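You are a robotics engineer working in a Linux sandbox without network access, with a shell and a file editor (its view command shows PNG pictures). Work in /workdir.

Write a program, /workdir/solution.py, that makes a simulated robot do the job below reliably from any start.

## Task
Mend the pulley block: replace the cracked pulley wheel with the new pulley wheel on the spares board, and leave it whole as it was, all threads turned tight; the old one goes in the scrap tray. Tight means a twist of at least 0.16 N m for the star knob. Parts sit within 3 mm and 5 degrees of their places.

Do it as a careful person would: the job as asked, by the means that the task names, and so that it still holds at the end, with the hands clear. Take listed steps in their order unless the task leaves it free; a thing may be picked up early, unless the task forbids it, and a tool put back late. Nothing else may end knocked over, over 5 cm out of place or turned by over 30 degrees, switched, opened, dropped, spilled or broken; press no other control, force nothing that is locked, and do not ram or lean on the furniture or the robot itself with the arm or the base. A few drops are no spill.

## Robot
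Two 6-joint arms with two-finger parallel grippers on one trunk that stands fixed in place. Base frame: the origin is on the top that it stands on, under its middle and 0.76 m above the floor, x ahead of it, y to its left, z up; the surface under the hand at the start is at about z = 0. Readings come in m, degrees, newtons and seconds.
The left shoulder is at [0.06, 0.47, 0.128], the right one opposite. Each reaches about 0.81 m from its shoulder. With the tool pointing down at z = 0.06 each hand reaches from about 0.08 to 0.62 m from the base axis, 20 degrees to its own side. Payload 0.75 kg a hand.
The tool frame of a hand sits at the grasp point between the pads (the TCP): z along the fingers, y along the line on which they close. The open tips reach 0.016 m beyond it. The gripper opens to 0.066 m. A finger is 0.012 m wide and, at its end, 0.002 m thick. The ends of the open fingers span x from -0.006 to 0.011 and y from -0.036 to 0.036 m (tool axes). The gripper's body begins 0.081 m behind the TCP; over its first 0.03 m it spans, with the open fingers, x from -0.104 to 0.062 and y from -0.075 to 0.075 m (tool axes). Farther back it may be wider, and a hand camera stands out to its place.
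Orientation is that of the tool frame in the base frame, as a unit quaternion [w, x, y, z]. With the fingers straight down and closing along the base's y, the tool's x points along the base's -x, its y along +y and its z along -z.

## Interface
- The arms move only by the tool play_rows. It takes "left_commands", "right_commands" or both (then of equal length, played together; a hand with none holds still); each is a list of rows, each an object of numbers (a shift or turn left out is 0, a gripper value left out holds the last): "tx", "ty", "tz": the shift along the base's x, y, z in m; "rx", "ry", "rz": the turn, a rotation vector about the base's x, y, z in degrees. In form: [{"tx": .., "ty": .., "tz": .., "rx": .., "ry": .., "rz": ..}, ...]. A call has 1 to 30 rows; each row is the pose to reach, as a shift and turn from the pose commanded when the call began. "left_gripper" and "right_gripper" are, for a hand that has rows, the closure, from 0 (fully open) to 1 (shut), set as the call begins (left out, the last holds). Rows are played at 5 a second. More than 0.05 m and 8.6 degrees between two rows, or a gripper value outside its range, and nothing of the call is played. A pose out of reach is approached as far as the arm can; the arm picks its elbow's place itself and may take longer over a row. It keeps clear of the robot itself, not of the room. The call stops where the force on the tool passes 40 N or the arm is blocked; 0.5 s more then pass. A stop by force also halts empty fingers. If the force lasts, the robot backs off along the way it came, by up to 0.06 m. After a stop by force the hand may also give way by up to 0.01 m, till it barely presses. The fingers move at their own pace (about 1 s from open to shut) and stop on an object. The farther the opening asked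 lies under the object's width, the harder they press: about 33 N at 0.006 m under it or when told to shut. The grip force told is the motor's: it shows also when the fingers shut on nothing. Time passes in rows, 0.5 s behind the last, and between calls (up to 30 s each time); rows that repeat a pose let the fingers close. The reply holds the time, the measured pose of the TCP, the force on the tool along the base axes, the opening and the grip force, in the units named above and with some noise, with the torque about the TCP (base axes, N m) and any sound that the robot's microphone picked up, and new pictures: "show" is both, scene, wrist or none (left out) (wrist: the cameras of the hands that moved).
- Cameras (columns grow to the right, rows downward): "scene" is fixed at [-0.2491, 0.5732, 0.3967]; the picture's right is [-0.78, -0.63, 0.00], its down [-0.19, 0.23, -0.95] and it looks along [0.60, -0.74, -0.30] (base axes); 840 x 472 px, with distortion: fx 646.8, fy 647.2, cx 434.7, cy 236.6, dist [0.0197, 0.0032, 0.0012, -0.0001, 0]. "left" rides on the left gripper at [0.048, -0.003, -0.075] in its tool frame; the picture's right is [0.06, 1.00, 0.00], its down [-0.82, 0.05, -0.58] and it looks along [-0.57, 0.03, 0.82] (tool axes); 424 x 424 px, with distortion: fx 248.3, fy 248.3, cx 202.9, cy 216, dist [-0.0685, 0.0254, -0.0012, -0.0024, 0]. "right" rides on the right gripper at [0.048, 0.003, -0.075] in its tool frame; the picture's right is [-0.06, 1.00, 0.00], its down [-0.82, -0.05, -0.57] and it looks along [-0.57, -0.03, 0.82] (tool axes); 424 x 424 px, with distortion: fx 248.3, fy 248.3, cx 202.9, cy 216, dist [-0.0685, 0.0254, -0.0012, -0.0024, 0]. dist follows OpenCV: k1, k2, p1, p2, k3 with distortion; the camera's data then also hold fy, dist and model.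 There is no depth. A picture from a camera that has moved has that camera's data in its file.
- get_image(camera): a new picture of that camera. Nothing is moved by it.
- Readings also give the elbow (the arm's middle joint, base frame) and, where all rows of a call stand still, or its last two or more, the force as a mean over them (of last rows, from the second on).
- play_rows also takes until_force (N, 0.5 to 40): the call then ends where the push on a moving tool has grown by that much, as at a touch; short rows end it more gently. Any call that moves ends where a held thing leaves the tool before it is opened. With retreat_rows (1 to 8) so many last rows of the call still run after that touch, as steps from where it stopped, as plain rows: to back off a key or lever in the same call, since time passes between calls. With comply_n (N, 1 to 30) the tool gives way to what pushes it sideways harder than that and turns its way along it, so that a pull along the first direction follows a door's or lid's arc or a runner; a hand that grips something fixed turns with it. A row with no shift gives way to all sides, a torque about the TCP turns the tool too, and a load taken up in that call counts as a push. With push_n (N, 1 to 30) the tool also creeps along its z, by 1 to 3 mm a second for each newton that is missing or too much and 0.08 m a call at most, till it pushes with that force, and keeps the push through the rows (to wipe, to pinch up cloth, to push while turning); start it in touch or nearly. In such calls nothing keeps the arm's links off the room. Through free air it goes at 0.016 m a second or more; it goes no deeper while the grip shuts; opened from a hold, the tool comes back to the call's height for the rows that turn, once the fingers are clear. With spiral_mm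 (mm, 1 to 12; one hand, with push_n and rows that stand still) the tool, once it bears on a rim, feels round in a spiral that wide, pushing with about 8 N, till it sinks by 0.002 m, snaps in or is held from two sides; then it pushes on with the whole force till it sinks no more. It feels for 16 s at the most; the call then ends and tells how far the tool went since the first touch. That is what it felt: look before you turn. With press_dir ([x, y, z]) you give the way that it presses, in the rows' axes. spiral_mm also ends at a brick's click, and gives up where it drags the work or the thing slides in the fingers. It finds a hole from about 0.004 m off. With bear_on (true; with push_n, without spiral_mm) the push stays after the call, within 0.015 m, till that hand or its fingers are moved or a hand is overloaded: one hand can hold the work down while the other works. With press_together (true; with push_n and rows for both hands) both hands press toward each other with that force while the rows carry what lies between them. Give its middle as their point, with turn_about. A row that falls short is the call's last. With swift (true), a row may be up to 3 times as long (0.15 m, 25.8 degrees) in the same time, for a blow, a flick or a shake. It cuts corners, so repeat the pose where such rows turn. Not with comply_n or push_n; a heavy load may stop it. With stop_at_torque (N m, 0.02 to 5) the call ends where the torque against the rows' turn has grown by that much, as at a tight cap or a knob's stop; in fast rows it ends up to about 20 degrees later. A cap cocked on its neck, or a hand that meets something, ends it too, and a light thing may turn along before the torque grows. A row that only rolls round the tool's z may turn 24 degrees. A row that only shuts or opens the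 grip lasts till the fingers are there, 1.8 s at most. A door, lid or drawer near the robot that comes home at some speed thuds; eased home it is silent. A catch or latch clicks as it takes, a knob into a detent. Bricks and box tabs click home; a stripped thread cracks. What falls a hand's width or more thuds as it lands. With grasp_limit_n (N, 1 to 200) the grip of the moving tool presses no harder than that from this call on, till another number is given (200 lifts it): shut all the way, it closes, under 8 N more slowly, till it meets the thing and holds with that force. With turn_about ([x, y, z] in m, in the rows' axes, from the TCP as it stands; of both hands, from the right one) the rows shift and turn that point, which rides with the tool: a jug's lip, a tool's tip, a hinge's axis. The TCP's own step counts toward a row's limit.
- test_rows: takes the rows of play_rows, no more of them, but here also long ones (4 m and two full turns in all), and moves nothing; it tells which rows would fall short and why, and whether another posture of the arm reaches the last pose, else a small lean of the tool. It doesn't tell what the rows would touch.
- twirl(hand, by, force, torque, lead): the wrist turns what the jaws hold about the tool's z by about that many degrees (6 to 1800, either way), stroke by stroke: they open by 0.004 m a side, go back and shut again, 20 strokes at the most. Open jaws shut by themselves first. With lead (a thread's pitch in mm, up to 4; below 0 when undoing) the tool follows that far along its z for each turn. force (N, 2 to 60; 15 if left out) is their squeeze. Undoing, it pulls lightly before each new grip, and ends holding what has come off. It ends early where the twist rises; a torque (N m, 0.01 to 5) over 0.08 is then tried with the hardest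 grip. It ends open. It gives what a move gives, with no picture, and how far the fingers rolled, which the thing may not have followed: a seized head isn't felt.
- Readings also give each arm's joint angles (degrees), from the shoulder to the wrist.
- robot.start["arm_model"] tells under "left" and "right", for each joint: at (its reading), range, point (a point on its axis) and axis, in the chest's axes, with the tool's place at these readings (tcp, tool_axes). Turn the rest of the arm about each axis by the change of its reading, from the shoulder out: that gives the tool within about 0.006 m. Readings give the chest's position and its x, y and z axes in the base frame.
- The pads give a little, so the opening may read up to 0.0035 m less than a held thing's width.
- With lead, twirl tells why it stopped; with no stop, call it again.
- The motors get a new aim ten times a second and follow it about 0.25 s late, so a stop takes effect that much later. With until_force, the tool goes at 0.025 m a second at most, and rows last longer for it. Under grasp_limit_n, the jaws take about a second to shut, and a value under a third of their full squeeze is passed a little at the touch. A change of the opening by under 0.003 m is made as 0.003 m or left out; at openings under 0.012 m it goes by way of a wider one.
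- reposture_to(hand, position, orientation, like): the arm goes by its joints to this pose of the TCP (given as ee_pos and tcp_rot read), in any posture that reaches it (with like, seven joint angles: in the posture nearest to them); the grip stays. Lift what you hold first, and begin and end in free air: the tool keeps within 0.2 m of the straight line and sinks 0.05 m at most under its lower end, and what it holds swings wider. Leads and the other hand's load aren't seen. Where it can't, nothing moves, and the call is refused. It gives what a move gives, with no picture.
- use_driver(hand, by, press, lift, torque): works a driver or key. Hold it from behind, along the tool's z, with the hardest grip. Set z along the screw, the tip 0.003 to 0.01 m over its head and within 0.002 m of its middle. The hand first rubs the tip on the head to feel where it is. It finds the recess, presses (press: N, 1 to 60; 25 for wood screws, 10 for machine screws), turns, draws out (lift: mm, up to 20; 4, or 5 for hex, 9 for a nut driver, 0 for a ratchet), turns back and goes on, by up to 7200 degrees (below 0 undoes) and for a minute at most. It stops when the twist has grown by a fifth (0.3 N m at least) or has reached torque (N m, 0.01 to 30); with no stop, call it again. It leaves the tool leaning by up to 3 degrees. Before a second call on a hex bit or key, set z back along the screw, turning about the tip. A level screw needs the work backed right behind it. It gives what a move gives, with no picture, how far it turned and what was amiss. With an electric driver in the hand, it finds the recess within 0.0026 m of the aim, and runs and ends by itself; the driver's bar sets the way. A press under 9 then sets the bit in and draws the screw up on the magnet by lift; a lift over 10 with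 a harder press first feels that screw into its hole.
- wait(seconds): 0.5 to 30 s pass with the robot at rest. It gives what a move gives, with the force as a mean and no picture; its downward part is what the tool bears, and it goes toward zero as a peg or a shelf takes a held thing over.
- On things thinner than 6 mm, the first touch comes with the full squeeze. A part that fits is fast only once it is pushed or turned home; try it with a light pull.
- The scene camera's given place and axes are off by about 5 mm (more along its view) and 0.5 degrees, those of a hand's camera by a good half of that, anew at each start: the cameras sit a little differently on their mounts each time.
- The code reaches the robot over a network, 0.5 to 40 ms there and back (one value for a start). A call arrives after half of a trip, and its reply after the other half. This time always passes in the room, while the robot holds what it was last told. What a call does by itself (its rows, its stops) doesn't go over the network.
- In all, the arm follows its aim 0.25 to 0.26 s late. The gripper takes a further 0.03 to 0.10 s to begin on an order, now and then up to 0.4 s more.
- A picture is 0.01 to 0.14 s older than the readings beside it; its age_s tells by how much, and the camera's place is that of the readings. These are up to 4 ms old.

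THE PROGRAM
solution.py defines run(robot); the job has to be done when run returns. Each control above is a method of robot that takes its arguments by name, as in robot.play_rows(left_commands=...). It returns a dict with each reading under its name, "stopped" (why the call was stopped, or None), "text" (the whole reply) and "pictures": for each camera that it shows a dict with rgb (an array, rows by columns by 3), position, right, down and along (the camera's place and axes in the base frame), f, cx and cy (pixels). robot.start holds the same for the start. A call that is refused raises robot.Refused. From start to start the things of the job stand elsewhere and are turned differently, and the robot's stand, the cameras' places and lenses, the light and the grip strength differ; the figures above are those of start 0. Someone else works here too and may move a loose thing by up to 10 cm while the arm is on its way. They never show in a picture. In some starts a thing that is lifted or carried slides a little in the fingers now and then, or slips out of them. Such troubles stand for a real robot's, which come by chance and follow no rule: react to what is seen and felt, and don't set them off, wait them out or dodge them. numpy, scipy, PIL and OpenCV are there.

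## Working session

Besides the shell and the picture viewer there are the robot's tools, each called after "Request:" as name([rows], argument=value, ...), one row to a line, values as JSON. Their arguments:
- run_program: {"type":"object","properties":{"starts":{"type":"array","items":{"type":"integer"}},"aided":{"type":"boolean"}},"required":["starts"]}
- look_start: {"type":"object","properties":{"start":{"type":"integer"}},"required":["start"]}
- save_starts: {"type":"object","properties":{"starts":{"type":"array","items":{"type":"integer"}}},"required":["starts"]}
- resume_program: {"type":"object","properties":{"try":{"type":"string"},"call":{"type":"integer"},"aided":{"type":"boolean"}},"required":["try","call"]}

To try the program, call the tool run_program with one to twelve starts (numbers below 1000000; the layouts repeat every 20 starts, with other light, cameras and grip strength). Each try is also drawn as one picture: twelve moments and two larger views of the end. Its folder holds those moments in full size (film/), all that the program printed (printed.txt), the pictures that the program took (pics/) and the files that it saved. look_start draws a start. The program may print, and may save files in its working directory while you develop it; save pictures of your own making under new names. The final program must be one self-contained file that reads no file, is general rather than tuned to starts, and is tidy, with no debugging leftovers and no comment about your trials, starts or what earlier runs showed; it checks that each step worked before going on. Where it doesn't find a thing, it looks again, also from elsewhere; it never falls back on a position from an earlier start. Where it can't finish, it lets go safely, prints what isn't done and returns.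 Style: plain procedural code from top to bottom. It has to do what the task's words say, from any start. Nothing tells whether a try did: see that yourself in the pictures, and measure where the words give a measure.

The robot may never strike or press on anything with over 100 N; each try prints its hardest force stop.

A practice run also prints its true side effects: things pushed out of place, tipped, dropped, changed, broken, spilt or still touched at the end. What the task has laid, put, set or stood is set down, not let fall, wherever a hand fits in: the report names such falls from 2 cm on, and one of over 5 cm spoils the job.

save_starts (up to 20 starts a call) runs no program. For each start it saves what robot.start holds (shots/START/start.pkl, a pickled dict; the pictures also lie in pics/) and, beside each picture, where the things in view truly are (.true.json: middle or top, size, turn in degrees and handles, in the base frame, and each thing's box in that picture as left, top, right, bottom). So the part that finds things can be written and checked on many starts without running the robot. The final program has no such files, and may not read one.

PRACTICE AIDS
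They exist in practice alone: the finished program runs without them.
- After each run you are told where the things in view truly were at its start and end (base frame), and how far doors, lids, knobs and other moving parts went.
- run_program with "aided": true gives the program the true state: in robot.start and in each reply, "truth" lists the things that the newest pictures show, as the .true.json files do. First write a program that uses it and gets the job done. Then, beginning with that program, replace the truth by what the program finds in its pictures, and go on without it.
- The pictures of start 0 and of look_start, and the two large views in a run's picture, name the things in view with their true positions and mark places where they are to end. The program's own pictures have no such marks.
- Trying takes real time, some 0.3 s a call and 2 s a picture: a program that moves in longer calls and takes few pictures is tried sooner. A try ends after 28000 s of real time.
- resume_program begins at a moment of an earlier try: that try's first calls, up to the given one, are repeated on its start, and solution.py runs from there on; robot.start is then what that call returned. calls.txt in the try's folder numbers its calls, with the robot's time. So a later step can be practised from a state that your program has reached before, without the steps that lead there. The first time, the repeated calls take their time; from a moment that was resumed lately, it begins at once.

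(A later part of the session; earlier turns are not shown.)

```bash
cd /workdir && cat src/e_parts.py src/f_bench.py
```

```text
# ---------------------------------------------------------------- the parts and how they are found

def knob_outline():
    """The six-lobed rim of a star knob, and its hole."""
    out = ring(1.0, 0.0, count=60)
    angle = 6 * np.arctan2(out[:, 1], out[:, 0])[:, None]
    radius = 0.0182 - 0.00173 * np.cos(angle)
    along = np.cross(UP, out) * radius + out * 0.0104 * np.sin(angle)
    along /= np.linalg.norm(along, axis=1)[:, None]
    return np.r_[edges(out * radius + 0.0235 * UP, along, np.cross(along, UP), 0.0135), edge_ring(0.00405, 0.0255, 16)]


def kind_of(name, outline, face, tint, width, height, half=0.0, period=0, pad=0.003, step=0.0015):
    """face: points on the top. tint: their least and most green and blue to red, with the bench's as 1.
    half: how much farther it reaches along x than across. period: the turn after which it looks the same
    (0 if round). pad: where it lies along the tool's x when held. step: the grid on which it is sought."""
    body = box(half + width / 2, width / 2, 0, height) if half else cylinder(width / 2 + MM, 0, height)
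    return types.SimpleNamespace(name=name, outline=outline, face=face, tint=np.array(tint), width=width,
                                 height=height, half=half, period=period, pad=pad, step=step, body=body)


GREY, GOLD, RED, TAN = (0.9, 1.7, 1.18, 2.8), (0.6, 1.15, 0, 0.66), (0, 0.62, 0, 1), (0.8, 1.25, 0.5, 1.2)
WHEEL_OUTLINE = np.r_[edge_ring(0.029, 0.0201, 40, foot=0.002), edge_ring(0.011, 0.021, 20),
                      edge_ring(0.0083, 0.021, 16)]
WASHER_OUTLINE = np.r_[edge_ring(0.0119, 0.0083, 28, foot=0.0006), edge_ring(0.012, 0.0083, 16),
                       edge_ring(0.0055, 0.0083, 16)]
SPACER_OUTLINE = np.r_[edge_ring(0.0099, 0.0086, 32, foot=0.0003), edge_ring(0.0058, 0.0087, 20)]
PLATE_OUTLINE = np.r_[edge_box(0.0803, 0.0172, 0.008, 0.005, 0.002), edge_ring(0.0057, 0.008, 16, STUD_X),
                      edge_ring(0.0057, 0.008, 16, -STUD_X)]

KNOB = kind_of("star knob", knob_outline(), ring(0.011, 0.025, count=8), RED, 0.0392, 0.0255, period=60, pad=0)
WASHER = kind_of("washer", WASHER_OUTLINE, ring(0.0087, 0.008, count=8), GREY, 0.0238, 0.008)
SPACER = kind_of("spacer", SPACER_OUTLINE, ring(0.0078, 0.009, count=8), GOLD, 0.0199, 0.009)
PLATE = kind_of("cover plate", PLATE_OUTLINE, ring(1.0, 1.0, count=8) * [0.04, 0.011, 0.008], GREY, 0.0348, 0.008,
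                half=0.063, period=180, step=0.002)
OLD_WHEEL = kind_of("cracked wheel", np.r_[WHEEL_OUTLINE, edge_ring(0.029, 0.0201, 20)],
                    ring(0.024, 0.02, count=8), TAN, 0.0572, 0.02)
NEW_WHEEL = kind_of("new wheel", np.r_[WHEEL_OUTLINE, edge_ring(0.01265, 0.021, 20), edge_ring(0.0055, 0.021, 12)],
                    ring(0.024, 0.02, count=8), GREY, 0.0572, 0.02)
TRAY = kind_of("scrap tray", edge_box(0.065, 0.065, 0.032, 0.007, 0.012, foot=0.01), ring(0.055, 0.004, count=12),
               GOLD, 0.13, 0.032, period=90, step=0.004)
BASE = kind_of("pulley block", BASE_OUTLINE, box(0.093, 0.015, BASE_TOP, BASE_TOP), GREY, 0.09, BASE_TOP,
               half=0.07, period=180, step=0.003)
TRAY_FLOOR = 0.004
GLARE = 205  # brightness from which a picture's colours wash out


def new_thing(kind, seat=None, at=None):
    """seat: its place on the block. at: its place off the block."""
    thing = types.SimpleNamespace(kind=kind, seat=seat, at=at, fitted=at is None, hold=None, fell=False)
    S.things.append(thing)
    return thing


def place_of(thing):
    return S.block @ thing.seat if thing.fitted else thing.at


def tint_of(rgb):
    return (rgb[..., 1:] + 3) / (rgb[..., :1] + 3)


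def has_tint(kind, rgb):
    tint = tint_of(rgb) / tint_of(S.bench)
    return ((tint >= kind.tint[::2]) & (tint <= kind.tint[1::2])).all(-1)


def studs_above(z):
    return [apply(S.block, cylinder(0.0052, z, STUD_TOP, x)) for x in (STUD_X, -STUD_X)]


def view_for(thing, pic, at):
    """The picture prepared for a search, with the fingers, what they hold and a stud through the thing masked.
    Of the tray, whose rim has many edges, only the yellow shape is kept."""
    top = at[2, 3] + thing.kind.height
    bodies = [] if thing is S.held else held_body(pic)
    if BASE_TOP < at[2, 3] and top < STUD_TOP:
        bodies += studs_above(top)
    image = colours(pic)
    if thing.kind is TRAY:
        image = np.clip(tint_of(smooth(pic)) / tint_of(S.bench), 0.4, 0.9)[..., 1:].astype(np.float32) * 200
    return pic, image, hidden(pic, bodies)


def likeness(kind, view, places, rot, step):
    """How well the picture's edges agree with the kind's outline at each place, from 0 to 1."""
    pic, image, mask = view
    camera, outline = camera_of(pic), kind.outline[::1 + len(kind.outline) // 70]
    points = facing(outline, (camera[:3, 3] - places) @ rot)
    inner, outer = [project(pic, apply(inv(camera), places[:, None] + (points + side * outline[:, 6:9]) @ rot.T))
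                    for side in (-0.6 * step, 0.6 * step)]
    clear = (sample(mask, inner, fill=1) == 0) & (sample(mask, outer, fill=1) == 0)
    change = np.linalg.norm(sample(image, outer) - sample(image, inner), axis=-1)
    return (change / (change + 25) * clear).sum(1) / np.maximum(clear.sum(1), 0.6 * len(outline))


def scan(kind, view, around, reach, turns, step):
    """The poses on a level grid round a given one where the picture looks most like the kind.
    Where its place is about known, glare may stand in for its tint."""
    pic, _, mask = view
    rgb, from_base = smooth(pic), inv(camera_of(pic))
    steps = np.arange(-int(reach / step), int(reach / step) + 1) * step
    middle, top = kind.height / 2 * UP, kind.height * UP
    middles = apply(around, middle) + np.stack(np.meshgrid(steps, steps, [0]), -1).reshape(-1, 3)
    found = []
    for rot in turns:
        grid = middles - rot @ middle
        pixels = project(pic, apply(from_base, grid[:, None] + kind.face @ rot.T))
        clear = sample(mask, pixels, fill=1) == 0
        seen = sample(rgb, pixels)
        alike = has_tint(kind, seen) | (seen[..., 0] > GLARE) & (reach < 0.03)
        places = grid[(alike & clear).sum(1) >= np.maximum(2, 0.6 * clear.sum(1))]
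        if len(places):
            score = likeness(kind, view, places, rot, step)
            found += [(score[i], pose(rot, places[i])) for i in np.argsort(-score)[:60]]
    peaks = []
    for _, at in sorted(found, key=lambda item: -item[0]):
        if len(peaks) < 4 and all(norm(apply(at, top) - apply(other, top)) > 1.5 * step for other in peaks):
            peaks.append(at)
    return peaks


def turns_of(kind, around, swing, tilts=(0,)):
    """The orientations in which to try a kind: turned either way by up to swing, and tilted."""
    stride = np.degrees(1.6 * kind.step / (kind.half + kind.width / 2))
    count = int(np.ceil(min(swing, kind.period / 2) / stride))
    leans = [np.radians(angle) * axis for angle in tilts for axis in ring(1.0, 0.0, count=12 if angle else 1)]
    return [around[:3, :3] @ turn(lean) @ yaw(k * stride) for lean in leans for k in range(-count, count + 1)]


def refine(kind, view, guess, rise, lean, reaches):
    """Fits a kind near a guess, whose height (mm) and tilt (degrees) may be that far off."""
    return fit_outline(view, kind.outline, guess, [3, 3, rise, lean, lean, 6 if kind.period else 0.01], reaches)


def is_another(thing, at, eye):
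    """Whether what shows at a pose lies in line with a like part, or a loose one, whose place is known."""
    ray = apply(at, thing.kind.height * UP) - eye
    others = [other for other in S.things if other is not thing and other is not S.held and other.kind is not TRAY]
    tops = [apply(place_of(other), other.kind.height * UP) for other in others
            if other.kind is thing.kind or not other.fitted]
    return thing.kind is not TRAY and any(norm(np.cross(top - eye, ray)) < 0.005 * norm(ray) for top in tops)


def find(thing, pic, around, reach, swing=12, step=None, least=0.66, rises=(0,), tilts=(0,)):
    """The pose of a thing within reach of a given one, or None if the picture doesn't show it."""
    kind, eye = thing.kind, camera_of(pic)[:3, 3]
    view = view_for(thing, pic, around)
    fits = []
    for rise, lean in itertools.product(rises, tilts):
        turns = turns_of(kind, around, swing, (lean,))
        for at in scan(kind, view, shifted(around, rise * UP), reach, turns, step or kind.step):
            fits.append(refine(kind, view, at, 0.5, 10 if lean else 0.3, (4, 3, 2, 2)))
    fits = [fit for fit in fits if thing is S.held or not is_another(thing, fit.at, eye)]
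    best = max(fits, key=lambda fit: fit.good, default=None)
    if best and best.share < 0.8 and kind is not TRAY:
        ray, level = eye - best.at[:3, 3], best
        for lift in np.array([0, 0.1, 0.2, -0.15]) * kind.width:
            raised = shifted(level.at, ray * lift / ray[2])
            turns = turns_of(kind, raised, 0, (0, 7, 14, 21))
            for at in scan(kind, view, raised, 0.08 * kind.width, turns, 0.8 * kind.step):
                fit = refine(kind, view, at, 4, 6, (3, 2, 2))
                sunk = fit.at[2, 3] < max(-0.002, kind.width * (norm(fit.at[2, :2]) / 2 - 0.1))
                if fit.good > max(best.good, 1.2 * level.good + 3) and fit.share > 0.75 and not sunk:
                    best = fit
    least = min(least, 0.55) if kind is TRAY else least
    return best.at if best and best.share > least and best.good > 0.3 * len(kind.outline) else None


def in_tray(at, within):
    return S.tray is not None and np.abs(apply(inv(S.tray.at), at[:3, 3])[:2]).max() < within


def look_closely(thing, around, swing=0):
    """The pose of a thing that lies within 2 cm of a given one, from a picture taken over it, or None."""
    if thing.kind is not TRAY and in_tray(around, 0.06) and tilt(around) < 3:
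        around = at_height(around, TRAY_FLOOR)
    head = bearing(around) if thing.kind is PLATE else bearing(S.block)
    head = bearing(S.block) + wrapped(head - bearing(S.block), 180)
    if beyond_verge(around):
        pic = look_at(around[:3, 3], bearing(S.verge) + swing / 4, 0.21, 8)
    else:
        pic = look_at(around[:3, 3], head + swing, 0.2 if thing.kind.half or thing.kind is TRAY else 0.15)
    return find(thing, pic, around, 0.02, 30 if thing.kind is KNOB else 12)


def search(thing, near, rises=(0,), rolled=False):
    """Seeks a thing from high up, first round a given point and then all over the bench.
    rises: the heights at which it may lie, farther off only the first two. rolled: whether it may stand on edge."""
    spots = [(0.3, y) for y in (-0.6, -0.45, -0.3, -0.15, 0, 0.12)] + [(0.14, -0.3), (0.14, -0.15)]
    first = (min(near[0], 0.33), near[1])
    views = [(first, head, rises) for head in (90, 20, 150)]
    views += [(spot, 90, rises[:2]) for spot in sorted(spots, key=lambda spot: norm(np.subtract(spot, first)))]
    swings = itertools.cycle((0, -45, 35))
    for spot, head, heights in views:
        around = pose(None, np.r_[spot, 0])
        S.pics.append(look_at(around[:3, 3], head, 0.25))
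        tilts = (0, 90) if rolled else (0,)
        rough = find(thing, S.pics[-1], around, 0.2, 180, 1.6 * thing.kind.step, 0.4, heights, tilts)
        if rough is None or rough[0, 3] > 0.47:
            continue
        at = inspect(thing, rough[:3, 3]) if rolled else None
        at = look_closely(thing, rough, next(swings)) if at is None else at
        if at is not None:
            return at
    raise Trouble("the %s was not found" % thing.kind.name)


def locate(thing):
    """Finds a loose thing where it was last seen, or wherever it has got to."""
    at = look_closely(thing, thing.at)
    rises = (0, thing.at[2, 3]) if thing.at[2, 3] > 0.003 else (0,)
    thing.at = search(thing, thing.at[:3, 3], rises) if at is None else at


def agree_on(kind, views, near):
    """The pose of a round part near a point on which most of the views agree, or None."""
    middle, found = kind.height / 2 * UP, []
    for view, rise, tilts in itertools.product(views, (0.005, 0.035), ((0,), (18, 36), (52, 66), (80, 92))):
        lean = 1.0 if tilts[0] else 0.03
        for at in scan(kind, view, pose(None, near + rise * UP), 0.09, turns_of(kind, pose(), 0, tilts), 0.0022):
            fit = refine(kind, view, at, 5, 10 * lean, (5, 4, 3, 2))
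            ray = camera_of(view[0])[:3, 3] - apply(fit.at, middle)
            heights = np.arange(middle[2], 0.09, MM) - apply(fit.at, middle)[2]
            places = fit.at[:3, 3] + np.outer(heights, ray / ray[2])
            alike = np.mean([likeness(kind, other, places, fit.at[:3, :3], 0.002) for other in views], axis=0)
            score = alike.max() + fit.good / len(kind.outline) / 2
            found.append((score, lean, pose(fit.at[:3, :3], places[alike.argmax()])))
    best, most = None, 0.55
    for _, lean, at in sorted(found, key=lambda item: -item[0])[:24]:
        for view in views:
            fit = refine(kind, view, at, 2, 4 * lean, (4, 3, 2))
            at = fit.at if fit.share > 0.5 else at
        shares = sorted(refine(kind, view, at, 0.5, 2, (3, 2, 2)).good / len(kind.outline) for view in views)
        score = np.mean(shares[1:]) + (0.04 if tilt(at) < 3 else 0)
        if score > most:
            best, most = at, score
    return best


def inspect(part, near):
    """Looks for a round part from four sides, since one picture tells neither how high nor how steeply it lies.
    The hand stays on the robot's side of it, and high up unless a small part lies near the block."""
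    near = near * [1, 1, 0]
    likes = [other for other in S.things if other.kind is part.kind and other is not part]
    bodies = studs_above(0.05) + [apply(place_of(other), part.kind.body) for other in likes]
    height = 0.17 if part.kind.width < 0.03 and from_axis(near, S.block, STUD_X) < 0.13 else 0.23
    heads = np.linspace(max(-80, outward(near) - 110), 85, 4)
    pics = [look_at(near + 0.02 * UP, head, height, 14) for head in heads]
    return agree_on(part.kind, [(pic, colours(pic), hidden(pic, bodies)) for pic in pics], near)


def track_block(pic, spread):
    """Follows small moves of the block, which stands loose on the bench."""
    reaches = (10, 7, 5, 3, 2) if spread > 2 else (4, 3, 2)
    fit = fit_block(pic, S.block, [spread, spread, 0.5, 0.2, 0.2, spread / 2], reaches)
    if fit.share > 0.75 and fit.good > (55 if spread > 2 else 20):
        set_block(fit.at)
        return True
    return False


def sight_block():
    """Measures the block's place anew, and seeks it if it has been moved."""
    for along, swing, height in ((-0.05, 0, 0.16), (-0.04, 0, 0.22), (0, 40, 0.24), (0.02, -50, 0.2)) * 2:
        pic = look_at(apply(S.block, [along, 0, 0]), bearing(S.block) + swing, height)
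        if track_block(pic, 8):
            return pic
        view = pic, colours(pic), hidden(pic, held_body(pic))
        for guess in scan(BASE, view, S.block, 0.12, turns_of(BASE, S.block, 30), BASE.step):
            fit = fit_block_freely(pic, guess)
            if fit and fit.share > 0.75:
                set_block(fit.at)
                break
    raise Trouble("the pulley block was lost from sight")


def cracked_side(pics):
    """The stud whose wheel is the pale, worn one: its rim shows on both sides of the cover plate."""
    shades = []
    for x in (-STUD_X, STUD_X):
        rim = apply(S.block, [[x + a, y, 0.041] for a in (-0.008, 0, 0.008) for y in (-0.024, 0.024)])
        seen = []
        for pic in pics:
            pixels = project(pic, apply(inv(camera_of(pic)), rim[:, None]))
            seen += list(has_tint(OLD_WHEEL, sample(smooth(pic), pixels))[sample(hidden(pic), pixels, fill=1) == 0])
        shades.append(np.mean(seen))
    if abs(shades[0] - shades[1]) < 0.15:
        raise Trouble("the cracked wheel could not be told from the sound one")
    return -STUD_X if shades[0] > shades[1] else STUD_X


# ---------------------------------------------------------------- room on the bench

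CELL = 0.005
CELLS = np.stack(np.meshgrid(np.arange(-0.1, 0.6, CELL), np.arange(-0.7, 0.2, CELL), [0], indexing="ij"), -1)[:, :, 0]


def bench_seen(pic):
    """The colour of each cell of the bench in a picture, and which cells it shows."""
    points = apply(inv(camera_of(pic)), CELLS)
    pixels = project(pic, points)
    shown = (sample(hidden(pic), pixels, fill=1) == 0) & (points[..., 2] > 0.6 * np.linalg.norm(points, axis=-1))
    return sample(smooth(pic), pixels), shown


def learn_bench_colour(pics):
    band = np.abs(from_axis(CELLS, S.block, BASE.half) - 0.09) < 0.02
    S.bench = np.median(np.concatenate([rgb[shown & band] for rgb, shown in map(bench_seen, pics)]), axis=0)


def map_bench(pics):
    """How far each cell lies from anything that is not bare bench, the block aside."""
    votes = np.zeros(CELLS.shape[:2], int)
    for rgb, shown in map(bench_seen, pics):
        alike = (np.abs(np.log(tint_of(rgb) / tint_of(S.bench))) < [0.07, 0.1]).all(-1)
        votes += shown * np.where(alike & (rgb[..., 0] > 0.3 * S.bench[0]), 3, -2)
    bare = (votes > 0) | (from_axis(CELLS, S.block, BASE.half) < 0.085)
    bare = cv2.medianBlur(bare.astype(np.uint8), 5)
    bare[[0, -1]] = 0
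    bare[:, [0, -1]] = 0
    S.room = cv2.distanceTransform(bare, cv2.DIST_L2, 5) * CELL


def from_thing(points, kind, at):
    """Level distance of points from a thing's edge; for the tray, from its wall."""
    if kind is TRAY:
        return np.abs(np.abs(apply(inv(at), points)[..., :2]).max(-1) - 0.063) - 0.003
    return from_axis(points, at, kind.half) - kind.width / 2


def clearance(points, but):
    """Level distance of points from the base and from all things but one, as far as these reach higher."""
    base = np.maximum(np.abs(apply(inv(S.block), points)[..., :2]) - BASE_HALF, 0)
    gaps = [(np.linalg.norm(base, axis=-1), BASE_TOP)]
    for thing in S.things:
        for at in (thing.at, place_of(thing) if thing.fitted else None):
            if thing is not but and at is not None:
                gaps.append((from_thing(points, thing.kind, at), at[2, 3] + thing.kind.height))
    return np.min([np.where(points[..., 2] < top, apart, 1.0) for apart, top in gaps], axis=0)


def free_spot(part):
    """A place near the block where a part can lie and be taken again, well away from other things."""
    kind, axis = part.kind, S.block[:3, 0]
    reach = np.linalg.norm(CELLS[..., :2] - S.points[0, :2], axis=-1)
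    apart, room = np.inf, np.inf
    for along in np.linspace(-kind.half, kind.half, 5 if kind.half else 1):
        points = CELLS + along * axis
        apart = np.minimum(apart, clearance(points, part))
        room = np.minimum(room, sample(S.room, (points - CELLS[0, 0])[..., 1::-1] / CELL, fill=0))
    allowed = (room > kind.width / 2 + 0.012) & (from_axis(CELLS, S.block, 0.08) > 0.095)
    allowed &= (reach > 0.21) & (reach < 0.52) & (np.linalg.norm(CELLS, axis=-1) > 0.15)
    allowed &= apart > kind.width / 2 + 0.014
    cost = from_axis(CELLS, S.block, 0.03) + 2 * np.maximum(0.08 - room, 0) + np.maximum(CELLS[..., 0] - 0.28, 0)
    cost += 12 * np.maximum(kind.width / 2 + 0.025 - apart, 0) + 2 * np.maximum(-0.35 - CELLS[..., 1], 0)
    cost += np.maximum(0.25 - reach, 0)
    if not allowed.any():
        raise Trouble("there is no room on the bench for the %s" % kind.name)
    return upright(CELLS[allowed][cost[allowed].argmin()], bearing(S.block))
```

```bash
cd /workdir && cat src/g_handle.py
```

```text
# ---------------------------------------------------------------- taking and putting

MISSES = np.array([[0, 0], [0, 0], [0, 0], [1, 0], [-1, 0], [0, 1], [0, -1]]) * 1.2 * MM  # aims at a stud, try by try


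def grasp_pose(part, at, head, lean=0.0):
    """The hand's pose with the part between the pads and the fingertips just over what it lies on."""
    rot = pointing_down(head, lean)
    middle = apply(at, part.kind.height / 2 * UP)
    tips = max(at[2, 3], 0) + (0.002 if part.kind.height > 0.01 else 0.001) + 0.005 * abs(rot[2, 0])
    depth = (middle[2] - tips) / -rot[2, 2]
    return pose(rot, middle - rot @ [part.kind.pad, 0, TIP - depth])


def finger_room(part, at, head):
    """How far the open fingers stay from other things round a part that lies at that pose."""
    fingers = [[0, side * (part.kind.width / 2 + out), up] for side in (1, -1)
               for out, up in ((0.006, 0.003), (0.014, 0.026))]
    return clearance(apply(upright(at[:3, 3], head), fingers), part).min()


def square_to(kind, at, head):
    """The heading nearest to the given one at which the pads meet a part's sides."""
    return head + wrapped(bearing(at) - head, kind.period) if kind.period else head


def choose_grasp(part, head, lean):
    """The heading and lean nearest to the wanted ones that the arm reaches, with room for the fingers."""
    at, stride = place_of(part), part.kind.period or 30
    heads = [square_to(part.kind, at, head) + k * stride for k in (0, 1, -1, 2, -2, 3, -3) if abs(k * stride) <= 180]
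    for lean in (lean, 0, 10, 20, 30):
        poses = [(head, grasp_pose(part, at, head, lean)) for head in heads]
        fit = [head for head, grasp in poses if reachable(grasp) and reachable(at_height(grasp, CARRY))]
        if fit:
            rooms = [0 if part.fitted else min(15, round(finger_room(part, at, head) / MM)) for head in fit]
            return fit[np.argmax(rooms)], lean
    raise Trouble("the %s lies out of reach" % part.kind.name)


def on_block(at):
    return (np.abs(apply(inv(S.block), at[:3, 3])[:2]) < BASE_HALF).all()


def grips(part):
    return -0.0055 < opening() - part.kind.width < 0.003


def hold(part, at):
    """Notes that the part, which was at that pose, is now in the hand."""
    facing_hand = heading(hand()[:3, 1] @ at[:3, :3]) - 90
    at = at @ pose(yaw(facing_hand - (wrapped(facing_hand, part.kind.period) if part.kind.period else 0)))
    part.hold = inv(hand()) @ at
    part.hold[1, 3] = -(part.hold[:3, :3] @ (part.kind.height / 2 * UP))[1]
    S.held, part.fitted, part.at = part, False, at


def check_hold(part):
    """Measures how the part sits in the fingers. Returns the picture."""
    pic = look()
    at = find(part, pic, hand() @ part.hold, 0.008, 6, least=0.6)
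    if at is not None:
        part.hold = inv(hand()) @ at
    return pic


def wiggle_to(z):
    """Presses or pulls toward a height, circling a little wherever the part catches on the stud."""
    way = np.sign(z - hand()[2, 3])
    for radius in (0, 0.0012, 0.0022):
        if radius:
            middle = at_height(aimed(), hand()[2, 3])
            offsets = list(ring(radius, 0, count=6)) * 2 + [np.zeros(3)]
            move(*[shifted(middle, side + way * 0.0005 * (k - 3) * UP) for k, side in enumerate(offsets)], free=False)
        short = creep(z)
        if way > 0 and short > 0.004 and not held_back():
            creep(z + short)
        if short < 0.003 if way < 0 else not held_back() and hand()[2, 3] > z - 0.008:
            return True
    return False


def try_to_take(part, head, lean):
    """Looks once more from just over a part, grips it and lifts it clear. Returns whether it is in the hand."""
    kind = part.kind
    at = place_of(part)
    target = grasp_pose(part, at, head, lean)
    over = shifted(target, (kind.height + 0.003) * UP)
    grip(kind.width + (0.007 if part.fitted and kind is WASHER else 0.015))
    travel(drawn_in(at_height(over, max(over[2, 3] + 0.004, STUD_TOP + TIP + 0.004 if on_block(at) else 0))))
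    measure_drag()
    pic = look()
    if part.fitted:
        if not track_block(pic, 1):
            return False
        at = place_of(part)
    else:
        at = find(part, pic, at, 0.01, least=0.58)
        if at is None:
            return False
        part.at = at
    target = grasp_pose(part, at, square_to(kind, at, head), lean)
    if not part.fitted and on_block(at):
        move(at_height(target, aimed()[2, 3]))
        if not feel_down(target[2, 3] + kind.height):
            return False
    settle(shifted(target, (kind.height + 0.003) * UP))
    if creep(target[2, 3], 0.002) < kind.height / 2:
        grip(0)
        if grips(part):
            clear = STUD_TOP + 0.012 - at[2, 3] if on_block(at) else 0.016
            hold(part, at)
            if wiggle_to(hand()[2, 3] + clear):
                return True
            raise Trouble("the %s is stuck" % kind.name)
        grip(kind.width + 0.014)
    creep(over[2, 3], 0.004)
    return False


def stroke(start, way, head, press=0.0):
    """Brings the shut fingertips down to a point, or that far beyond it, and draws them along a way."""
    ways = [pointing_down(head)] + [pointing_down(outward(start), lean) for lean in (0, 10, 20, 30)]
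    target = first_reachable(pose(rot, start - rot @ [0.004, 0, TIP]) for rot in ways)
    grip(0)
    travel(at_height(target, STUD_TOP + TIP + 0.01))
    if feel_down(target[2, 3]):
        creep(target[2, 3] - press)
        move(shifted(target, way - press * UP), step=0.002, free=False)
    creep(aimed()[2, 3] + 0.025, 0.004)


def sweep_base(side):
    """Pushes off whatever leans on one long side of the base, starting between the wheels."""
    stroke(apply(S.block, [0, 0, BASE_TOP + 0.002]), side * 0.06 * S.block[:3, 1], bearing(S.block))


def leans_on_base(part):
    """Whether the plate has one long edge on the base and the other lower down."""
    x, y, z = apply(inv(S.block), part.at[:3, 3])
    return part.kind is PLATE and abs(part.at[2, 1]) > 0.2 and abs(x) < 0.08 and abs(y) < 0.07 and z < 0.03


def drag_clear(part):
    """Draws a part that lies too close to something into the open, with the fingertips on its top."""
    at = part.at
    way = max(ring(0.035, 0, count=12), key=lambda way: finger_room(part, shifted(at, way), bearing(at)))
    top = apply(at, [0 if part.kind.half else 0.01, 0, part.kind.height])
    stroke(top, way - at[2, 3] * UP, bearing(S.block) + wrapped(bearing(at) - bearing(S.block), 180), 0.004)
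    part.at = upright(at[:3, 3] * [1, 1, 0] + way / 2, bearing(at))


def take(part, head=None, lean=0.0):
    """Takes a part off its stud or from where it lies. Beyond the verge, the hand leans back toward the block."""
    for attempt in range(7):
        if part.fitted:
            sight_block()
        else:
            at = inspect(part, part.at[:3, 3]) if attempt in (3, 5) and not part.kind.period else None
            part.at = part.at if at is None else at
            locate(part)
        swing, beyond = (0, 0, 35, -35, 0, 70, -70)[attempt], beyond_verge(place_of(part))
        if beyond:
            way = choose_grasp(part, bearing(S.verge) + 180 + swing / 4, max(-10 - 800 * beyond, -32))
        else:
            way = choose_grasp(part, (bearing(S.block) if head is None else head) + swing, lean)
        if not part.fitted and leans_on_base(part) and attempt % 3 < 2:
            sweep_base(np.sign(apply(inv(S.block), part.at[:3, 3])[1]))
        elif not on_block(place_of(part)) and finger_room(part, part.at, way[0]) < 0.004 and attempt % 3 < 2:
            drag_clear(part)
        elif try_to_take(part, *way):
            return doubt_lag(0.3)
    raise Trouble("the %s could not be gripped" % part.kind.name)


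def let_go(part):
    part.at, part.fell, S.held = hand() @ part.hold, False, None
    grip(opening() + 0.009)
    creep(hand()[2, 3] + part.kind.height + 0.004, 0.004)
    doubt_lag(0.3)


def release():
    """Opens the fingers and lifts the hand clear of the block."""
    grip(max(opening() + 0.012, KNOB.width + 0.016))
    travel(at_height(aimed(), max(aimed()[2, 3], CARRY + 0.01)))


def lower(part, target, floor):
    """Lowers a held part onto a surface at that height and lets go, unless it meets something higher."""
    tips = [[x, side * (opening() / 2 + 0.002), TIP] for x in (-0.001, 0.009) for side in (1, -1)]
    lowest = np.r_[apply(target @ part.hold, part.kind.body), apply(target, tips)][:, 2].min()
    z = target[2, 3] + floor - lowest
    travel(at_height(target, z + 0.014))
    if creep(z, 0.002) > 0.006:
        creep(z + 0.03, 0.004)
        return False
    let_go(part)
    return True


def laying_pose(part, spot):
    """The hand's pose that puts the held part on a spot, as flat as a lean of 25 degrees allows."""
    fingers = inv(part.hold)[:3, 2]
    lean = np.degrees(np.arctan2(fingers[0], -fingers[2]))
    rest = turn([0, np.radians(lean - np.clip(lean, -25, 25)), 0])
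    targets = [spot @ pose(yaw(head) @ rest) @ inv(part.hold) for head in (0, 180)]
    return max(targets, key=reachable)


def park(part):
    """Sets the held part down on the bench."""
    for _ in range(3):
        spot = free_spot(part)
        travel(at_height(laying_pose(part, spot), 0.06))
        check_hold(part)
        if lower(part, laying_pose(part, spot), 0):
            part.at = upright(part.at[:3, 3] * [1, 1, 0], bearing(part.at))
            return locate(part)
        S.room = np.minimum(S.room, from_axis(CELLS, spot, part.kind.half)).astype(np.float32)
    raise Trouble("the %s could not be set down" % part.kind.name)


def lay_flat(part):
    """Grips a round part that leans steeply or stands on edge, and tips it onto the bench."""
    kind, uphill = part.kind, heading(-part.at[:3, 2])
    middle = apply(part.at, kind.height / 2 * UP)
    ways = [pointing_down(uphill + back, lean * side) for lean in (20, 0) for back, side in ((0, 1), (180, -1))]
    target = first_reachable(pose(rot, middle - rot @ [0.004, 0, TIP - kind.height / 2]) for rot in ways)
    grip(kind.width + 0.015)
    travel(at_height(target, CARRY))
    feel_down(target[2, 3])
    grip(0)
    if not grips(part):
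        return release()
    hold(part, part.at)
    park(part)


def held_squarely(part):
    x, _, z = part.hold[:3, 3]
    on_pad = abs(x - part.kind.pad) < (0.0012 if part.kind is KNOB else 0.004)
    deep = -0.005 < z - TIP < min(0.007, part.kind.height - 0.0035)
    askew = 3 if part.kind is KNOB else 15 if part.kind is NEW_WHEEL else 7
    return tilt(part.hold) > 180 - askew and on_pad and deep


def take_squarely(part, head=None, lean=0.0):
    """Takes a part, and takes it anew from the flat bench if it sits askew in the fingers."""
    take(part, head, lean)
    for _ in range(3):
        check_hold(part)
        if held_squarely(part):
            return
        park(part)
        take(part)


def take_anew(part):
    park(part)
    sight_block()
    take_squarely(part)


def line_up(part, head, attempt):
    """Brings the held part over its stud, as the pictures show both. Returns the hand's pose just over the tip."""
    def over_stud(height):
        spot = apply(S.block, np.r_[part.seat[:2, 3] + MISSES[attempt], STUD_TOP + height])
        return upright(spot, bearing(S.block) + head) @ inv(part.hold)

    if attempt == 2:
        take_anew(part)
    for round_ in range(3):
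        travel(over_stud(0.012))
        pic = check_hold(part)
        if round_ < 2 and not held_squarely(part):
            take_anew(part)
        elif track_block(pic, 1) or round_:
            break
        else:
            sight_block()
    return over_stud(0.004)


def fit_on(part):
    """Slides the held part down its stud, or the plate down both, and lets go of it on its seat."""
    seat = part.seat[2, 3]
    stages = [foot for foot in (STUD_TOP - 0.006, STUD_SHOULDER - 0.006) if foot > seat]
    for attempt in range(len(MISSES)):
        target = line_up(part, 0, attempt)
        settle(target)
        lead = target[2, 3] - STUD_TOP - 0.004
        if all(wiggle_to(foot + lead) for foot in stages):
            wiggle_to(seat - 0.0012 + lead)
            check_hold(part)
            if (hand() @ part.hold)[2, 3] < seat + 0.003:
                let_go(part)
                part.fitted, part.at = True, None
                return
        wiggle_to(target[2, 3] + 0.006)
    raise Trouble("the %s did not go onto its stud" % part.kind.name)


def over_tray(height, lean):
    """The hand's pose over the tray's nearer half."""
    head = outward(S.tray.at[:3, 3])
    return pose(pointing_down(head, lean), S.tray.at[:3, 3] * [1, 1, 0] - 0.015 * yaw(head)[:, 0] + height * UP)


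def lean_for_tray():
    return next((lean for lean in range(0, 45, 5) if reachable(over_tray(CARRY, lean))), 45)


def scrap(part):
    """Lays the held wheel in the tray."""
    for attempt in range(4):
        travel(over_tray(CARRY, lean_for_tray()))
        at = find(S.tray, check_hold(part), S.tray.at, 0.02)
        if at is not None:
            S.tray.at = at
        elif attempt % 2 == 0:
            locate(S.tray)
            continue
        target = over_tray(0.03, lean_for_tray())
        target = shifted(target, (target[:3, 3] - (target @ part.hold)[:3, 3]) * [1, 1, 0])
        if lower(part, target, TRAY_FLOOR):
            part.at = pose(None, part.at[:3, 3] * [1, 1, 0] + TRAY_FLOOR * UP)
            return
    raise Trouble("the cracked wheel could not be set down in the tray")
```

```bash
cd /workdir && cat src/h_knob.py src/z_run.py; cat mk.sh my/full.py my/off.py
```

```text
# ---------------------------------------------------------------- the knobs

ROLL = 150  # each stroke rolls the wrist from this angle on one side to the same on the other
TIGHT = 0.27  # twist to which a knob is tightened, N m


def grip_knob(knob, roll):
    """Grips a knob that is on its thread by two lobes, with the wrist rolled to about that angle."""
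    for _ in range(4):
        at = place_of(knob)
        grip(KNOB.width + 0.016)
        if norm(gap(shifted(at, TIP * UP), aimed())[:3]) > 0.008:
            travel(grasp_pose(knob, shifted(at, 0.03 * UP), outward(at[:3, 3]) - roll))
            measure_drag()
        else:
            spin(S.goal[5] - roll, rate=23)
        seen = find(knob, look(), at, 0.007, 30)
        if seen is not None:
            S.block = shifted(S.block, (seen[:3, 3] - at[:3, 3]) * [1, 1, 0])
            higher = np.clip(seen[2, 3] - at[2, 3], -MM, MM)
            knob.seat = upright(knob.seat[:3, 3] + higher * UP, bearing(seen) - bearing(S.block))
            head = square_to(KNOB, seen, outward(seen[:3, 3]) - roll + 15 * np.sign(roll))
            settle(grasp_pose(knob, place_of(knob), head), 0.6 * MM)
            grip(0)
            if grips(knob):
                return
            grip(KNOB.width + 0.016)
        travel(at_height(aimed(), CARRY + 0.01))
        sight_block()
    raise Trouble("the star knob could not be gripped")


def turn_knob(knob, degrees, rate, **options):
    """Turns the gripped knob anticlockwise and follows its thread. Returns how far it went."""
    before = S.q[5]
    spin(degrees, PITCH * degrees / 360, rate, free=False, **options)
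    done = before - S.q[5]
    knob.seat = shifted(knob.seat, PITCH * done / 360 * UP) @ pose(yaw(done))
    return done


def comes_off():
    """Pulls lightly at the gripped knob, and eases off again if the thread holds it."""
    start, z = aimed()[2, 3], hand()[2, 3]
    for pull in (0.004, 0.006, 0.008, 0.01, 0.013):
        creep(z + pull, 0.002)
        if held_back():
            break
        if hand()[2, 3] > z + 0.0035:
            return True
    creep(start, 0.002)
    return False


def unscrew(knob):
    """Turns a knob off its stud and keeps it in the hand."""
    sight_block()
    for count in range(16):
        grip_knob(knob, ROLL)
        if count == 0:
            turn_knob(knob, 30, 5)
        turn_knob(knob, S.goal[5] + ROLL, 20)
        at = inv(hand()) @ place_of(knob)
        if knob.seat[2, 3] > STUD_TOP - 0.004 and comes_off():
            hold(knob, hand() @ at)
            creep(hand()[2, 3] + 0.012, 0.003)
            return doubt_lag(0.3)
    raise Trouble("the star knob did not come off")


def start_thread(knob):
    """Sets the held knob on the stud's tip and turns it until the thread holds it."""
    for attempt in range(len(MISSES)):
        stud = apply(S.block, knob.seat[:3, 3])
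        target = line_up(knob, outward(stud) + ROLL + 15 - bearing(S.block), attempt)
        measure_drag()
        settle(target, 0.4 * MM)
        lead = target[2, 3] - STUD_TOP - 0.004
        creep(lead + STUD_TOP - 0.003, 0.001)
        spin(S.goal[5] - ROLL - 15, -PITCH, 10, free=False, stop_at_torque=0.15)
        if S.stopped:
            spin(S.goal[5] + ROLL + 15, PITCH, 10, free=False)
        at = inv(S.block) @ hand() @ knob.hold
        if not comes_off():
            knob.seat = upright(np.r_[knob.seat[:2, 3], at[2, 3]], bearing(at))
            knob.fitted, knob.at, S.held = True, None, None
            return
        creep(target[2, 3] + 0.008, 0.003)
    raise Trouble("the star knob did not find its thread")


def twist_felt():
    return float(S.reply["right_moment"] @ -hand()[:3, 2])


def screw_home(knob):
    """Turns a knob that is on its thread down to the washer and tightens it."""
    idle = []
    for _ in range(14):
        grip_knob(knob, -ROLL)
        near = knob.seat[2, 3] < KNOB_FOOT + 0.003
        turn_knob(knob, S.goal[5] - ROLL, 7 if near else 15, stop_at_torque=0.12)
        if not S.stopped:
            idle.append(twist_felt())
            continue
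        enough, count = TIGHT + np.median(idle or [0.08]), 0
        while S.goal[5] < ROLL + 15:
            turn_knob(knob, 0 if count else -1.5, 3)
            count = count + 1 if twist_felt() > enough else 0
            if count == 3:
                return
    raise Trouble("the star knob did not get tight")


# ---------------------------------------------------------------- the job

BOARD_TOP = 0.01  # of the spares board
HEIGHTS = np.arange(0, 0.08, 0.012)  # at which a dropped part may lie


def get_ready(robot):
    """Finds everything. Returns the parts above the cracked wheel from the top down, and both wheels."""
    start_up(robot)
    clear_left_arm()
    find_block()
    measure_friction()
    pics = survey_block()
    learn_bench_colour(pics)
    side = cracked_side(pics)
    seats = [(KNOB, side, KNOB_FOOT), (KNOB, -side, KNOB_FOOT), (WASHER, side, 0.058), (WASHER, -side, 0.058),
             (PLATE, 0, 0.05), (SPACER, side, 0.041), (OLD_WHEEL, side, 0.021),
             (SPACER, -side, 0.041), (NEW_WHEEL, -side, 0.021)]
    *stack, old = [new_thing(kind, pose(None, [x, 0, z])) for kind, x, z in seats][:7]
    S.tray = new_thing(TRAY, None, shifted(S.block, [0, 0.23, 0]))
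    S.tray.at = search(S.tray, S.tray.at[:3, 3])
    pics.append(look_at(np.array([0.14, min(S.block[1, 3] - 0.08, -0.18), 0]), 90, 0.25))
    new = new_thing(NEW_WHEEL, old.seat, shifted(S.block, [0.03, -0.27, 0]))
    new.at = search(new, new.at[:3, 3], (0, BOARD_TOP))
    S.verge = upright(new.at[:3, 3], heading(new.at[:3, 3] - S.block[:3, 3]))
    map_bench(pics + S.pics)
    plate = stack[4]
    plate.at = free_spot(plate)  # the longest part has the first choice of room
    return stack, old, new


def take_off(part):
    """Takes a part off the block and lays it on the bench."""
    if part.kind is KNOB and part.fitted:
        unscrew(part)
    else:
        take(part)
    park(part)


def throw_out(wheel):
    """Lays the cracked wheel in the tray, unless it has been laid there and is seen to lie there still."""
    for _ in range(4):
        locate(S.tray)
        if not wheel.fitted:
            locate(wheel)
            if in_tray(wheel.at, 0.045) and not wheel.fell:
                return
        take(wheel, bearing(S.block) if wheel.fitted else outward(wheel.at[:3, 3]), lean_for_tray())
        scrap(wheel)
    raise Trouble("the cracked wheel did not get into the tray")


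def put_on(part):
    """Brings a wheel, spacer, plate or washer to its seat."""
    sight_block()
    if part.kind is NEW_WHEEL:
        take_squarely(part, heading(S.block[:3, 3] - place_of(part)[:3, 3]), -10)
    else:
        take_squarely(part)
    fit_on(part)


def screw_on(knob):
    """Screws a knob tight, and begins anew if it has stopped above its washer."""
    for _ in range(3):
        if knob.fitted:
            unscrew(knob)
        else:
            sight_block()
            take_squarely(knob)
        start_thread(knob)
        screw_home(knob)
        release()
        if knob.seat[2, 3] < KNOB_FOOT + 0.003:
            return
    raise Trouble("the star knob does not go down to its washer")


def among_studs():
    """Whether the fingertips are down among the block's studs."""
    return on_block(hand()) and hand()[2, 3] < STUD_TOP + TIP


def put_down_blindly(part):
    """Lowers whatever the fingers hold over a free spot until it bears, and opens them."""
    part.at = free_spot(part)
    travel(pose(pointing_down(bearing(part.at)), part.at[:3, 3] + CARRY * UP))
    feel_down(TIP + 0.002)
    grip(JAW)


def seek_plate(plate):
    """If the dropped plate shows nowhere, it may stand on edge beside the wheels."""
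    try:
        return search(plate, plate.at[:3, 3], HEIGHTS)
    except Trouble:
        sweep_base(1)
        sweep_base(-1)
        return search(plate, plate.at[:3, 3], HEIGHTS)


def seek_round(part):
    """Finds a dropped wheel, washer or spacer, and lays it flat if need be."""
    for _ in range(4):
        at = inspect(part, part.at[:3, 3])
        part.at = search(part, part.at[:3, 3], HEIGHTS, True) if at is None else at
        if tilt(part.at) < 25:
            return part.at
        lay_flat(part)
    raise Trouble("the %s could not be laid flat" % part.kind.name)


def find_dropped(part):
    """Finds a part that has left the pads, wherever it has come to lie."""
    part.at, part.fell, S.held = hand() @ part.hold, True, None
    if not among_studs():
        grip(0)
        if opening() > 0.004:
            put_down_blindly(part)
    release()
    if part.kind is KNOB:
        part.at = search(part, part.at[:3, 3], HEIGHTS)
    else:
        part.at = seek_plate(part) if part.kind is PLATE else seek_round(part)
    seen = inv(S.block) @ part.at
    off = seen[:3, 3] - part.seat[:3, 3]
    if part.kind is KNOB and norm(off[:2]) < 0.004 and seen[2, 3] > KNOB_FOOT - 0.004:
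        part.fitted, part.at, part.seat = True, None, upright(part.seat[:3, 3] + off[2] * UP, bearing(seen))
    elif part.kind is not KNOB and norm(off[:2]) < 0.01 and abs(off[2]) < 0.006:
        part.fitted, part.at = True, None


def insist(step, part):
    """Does a step, and does it anew if the part slips from the fingers on the way."""
    for _ in range(6):
        try:
            if S.held:
                find_dropped(part)
            return step(part)
        except Slipped as slip:
            print("%s; looking for it." % str(slip).capitalize())
    raise Trouble("the %s keeps slipping" % part.kind.name)


def plan(stack, old, new):
    """The steps in their order. The last one makes sure that the cracked wheel still lies in the tray."""
    down = [(take_off, part) for part in stack]
    up = [(screw_on if part.kind is KNOB else put_on, part) for part in [new] + stack[::-1]]
    return down + [(throw_out, old)] + up + [(throw_out, old)]


def leave():
    """Sets down what the hand still holds, unless that sits on a stud, and goes clear."""
    part, S.held = S.held, None
    if part and not among_studs():
        put_down_blindly(part)
    release()
    travel(pose(pointing_down(40), [0.3, -0.25, 0.24]))


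def run(robot):
    steps = []
    try:
        steps = plan(*get_ready(robot))
        while steps:
            insist(*steps[0])
            steps.pop(0)
        print("The pulley block is mended, and the cracked wheel lies in the scrap tray.")
    except (Trouble, robot.Refused) as trouble:
        undone = ["%s the %s" % (step.__name__.replace("_", " "), part.kind.name) for step, part in steps]
        print("Stopped: %s. Not done: %s." % (trouble, ", ".join(undone) or "the whole job"))
    try:
        leave()
    except (Trouble, robot.Refused) as trouble:
        print("The hand could not go clear: %s." % trouble)
#!/bin/sh
# mk.sh EXPERIMENT.py : dev build
cd /workdir; cat src/[a-z]_*.py my/dev.py $1 > solution.py; python3 -m py_compile solution.py
def experiment(robot): real_run(robot)
import glob,pickle,sys,time
for f in sorted(glob.glob('/workdir/src/[a-z]_*.py')): exec(open(f).read())
np.set_printoptions(precision=2,suppress=True,linewidth=200)
KINDS={k.name:k for k in (KNOB,WASHER,SPACER,PLATE,OLD_WHEEL,NEW_WHEEL,TRAY,BASE)}
def load(run,ck=None):
    st,log=pickle.load(open('/workdir/runs/'+run+'/log.pkl','rb'))
    f='/workdir/runs/'+run+'/ck_%s.pkl'%ck if ck else sorted(glob.glob('/workdir/runs/'+run+'/ck_*.pkl'))[0]
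    vars(S).update(pickle.load(open(f,'rb')))
    for t in getattr(S,'things',[]): t.kind=KINDS[t.kind.name]
    S.tray=S.things[-2]
    if not hasattr(S,'verge'): n=S.things[-1].at if S.things[-1].at is not None and S.things[-1].at[1,3]<S.block[1,3]-.15 else shifted(S.block,[0,-.3,0]);S.verge=upright(n[:3,3],heading(n[:3,3]-S.block[:3,3]))
    P={n:dict(r['pictures']['right'],q=read_joints(r),opening=r['right_finger_gap'],reply=r) for n,_,_,r in log if 'right' in r.get('pictures',{})}
    return P,log
class Replay:
    def __init__(s,st,log): s.start=st;s.log=log;s.n=0;s.Refused=KeyError
    def __getattr__(s,name):
        def g(**k):
            s.n+=1;return s.log[s.n-1][3]
        return g
def replay_start(run):
    st,log=pickle.load(open('/workdir/runs/'+run+'/log.pkl','rb'))
    start_up(Replay(st,log));clear_left_arm();find_block();measure_friction();pics=survey_block();learn_bench_colour(pics)
    P={n:dict(r['pictures']['right'],q=read_joints(r),opening=r['right_finger_gap'],reply=r) for n,_,_,r in log if 'right' in r.get('pictures',{})}
    return P,log
def truth(name,r):
    t=r.get('truth',[]);t=t['things'] if isinstance(t,dict) else t
    return [(x['centre'],x['yaw'],x['tilt']) for x in t if x['name']==name]
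def crop(pic,mid,half=60,sc=3,pts=(),pts2=(),text=''):
    x,y=int(mid[0])-half,int(mid[1])-half
    im=cv2.warpAffine(pic['rgb'][...,::-1].copy(),np.array([[sc,0,-x*sc],[0,sc,-y*sc]],float),(int(2*half*sc),int(2*half*sc)),flags=cv2.INTER_CUBIC)
    for P,c in ((pts,(0,255,0)),(pts2,(255,0,255))):
        for p in P: cv2.circle(im,(int(round((p[0]-x)*sc)),int(round((p[1]-y)*sc))),1,c,-1)
    cv2.putText(im,text,(3,14),0,.45,(0,255,255),1)
    return im
def outline_px(kind,pic,at):
    seen=inv(camera_of(pic))@at;return project(pic,apply(seen,facing(kind.outline,inv(seen)[:3,3])))
def tile(kind,pic,at,text='',size=300,gamma=1):
    px=outline_px(kind,pic,at);h=min(200,max(24,np.ptp(px,axis=0).max()*.62))
    if gamma!=1: pic=dict(pic,rgb=((pic['rgb']/255)**gamma*255).astype('u1'))
    return cv2.resize(crop(pic,px.mean(0),int(h),size/2/int(h),px,text=text),(size,size))
def sheet(ims,cols,name='/workdir/my/z.png'):
    ims=list(ims)
    while len(ims)%cols: ims.append(ims[0]*0)
    cv2.imwrite(name,np.vstack([np.hstack(ims[i:i+cols]) for i in range(0,len(ims),cols)]))
```

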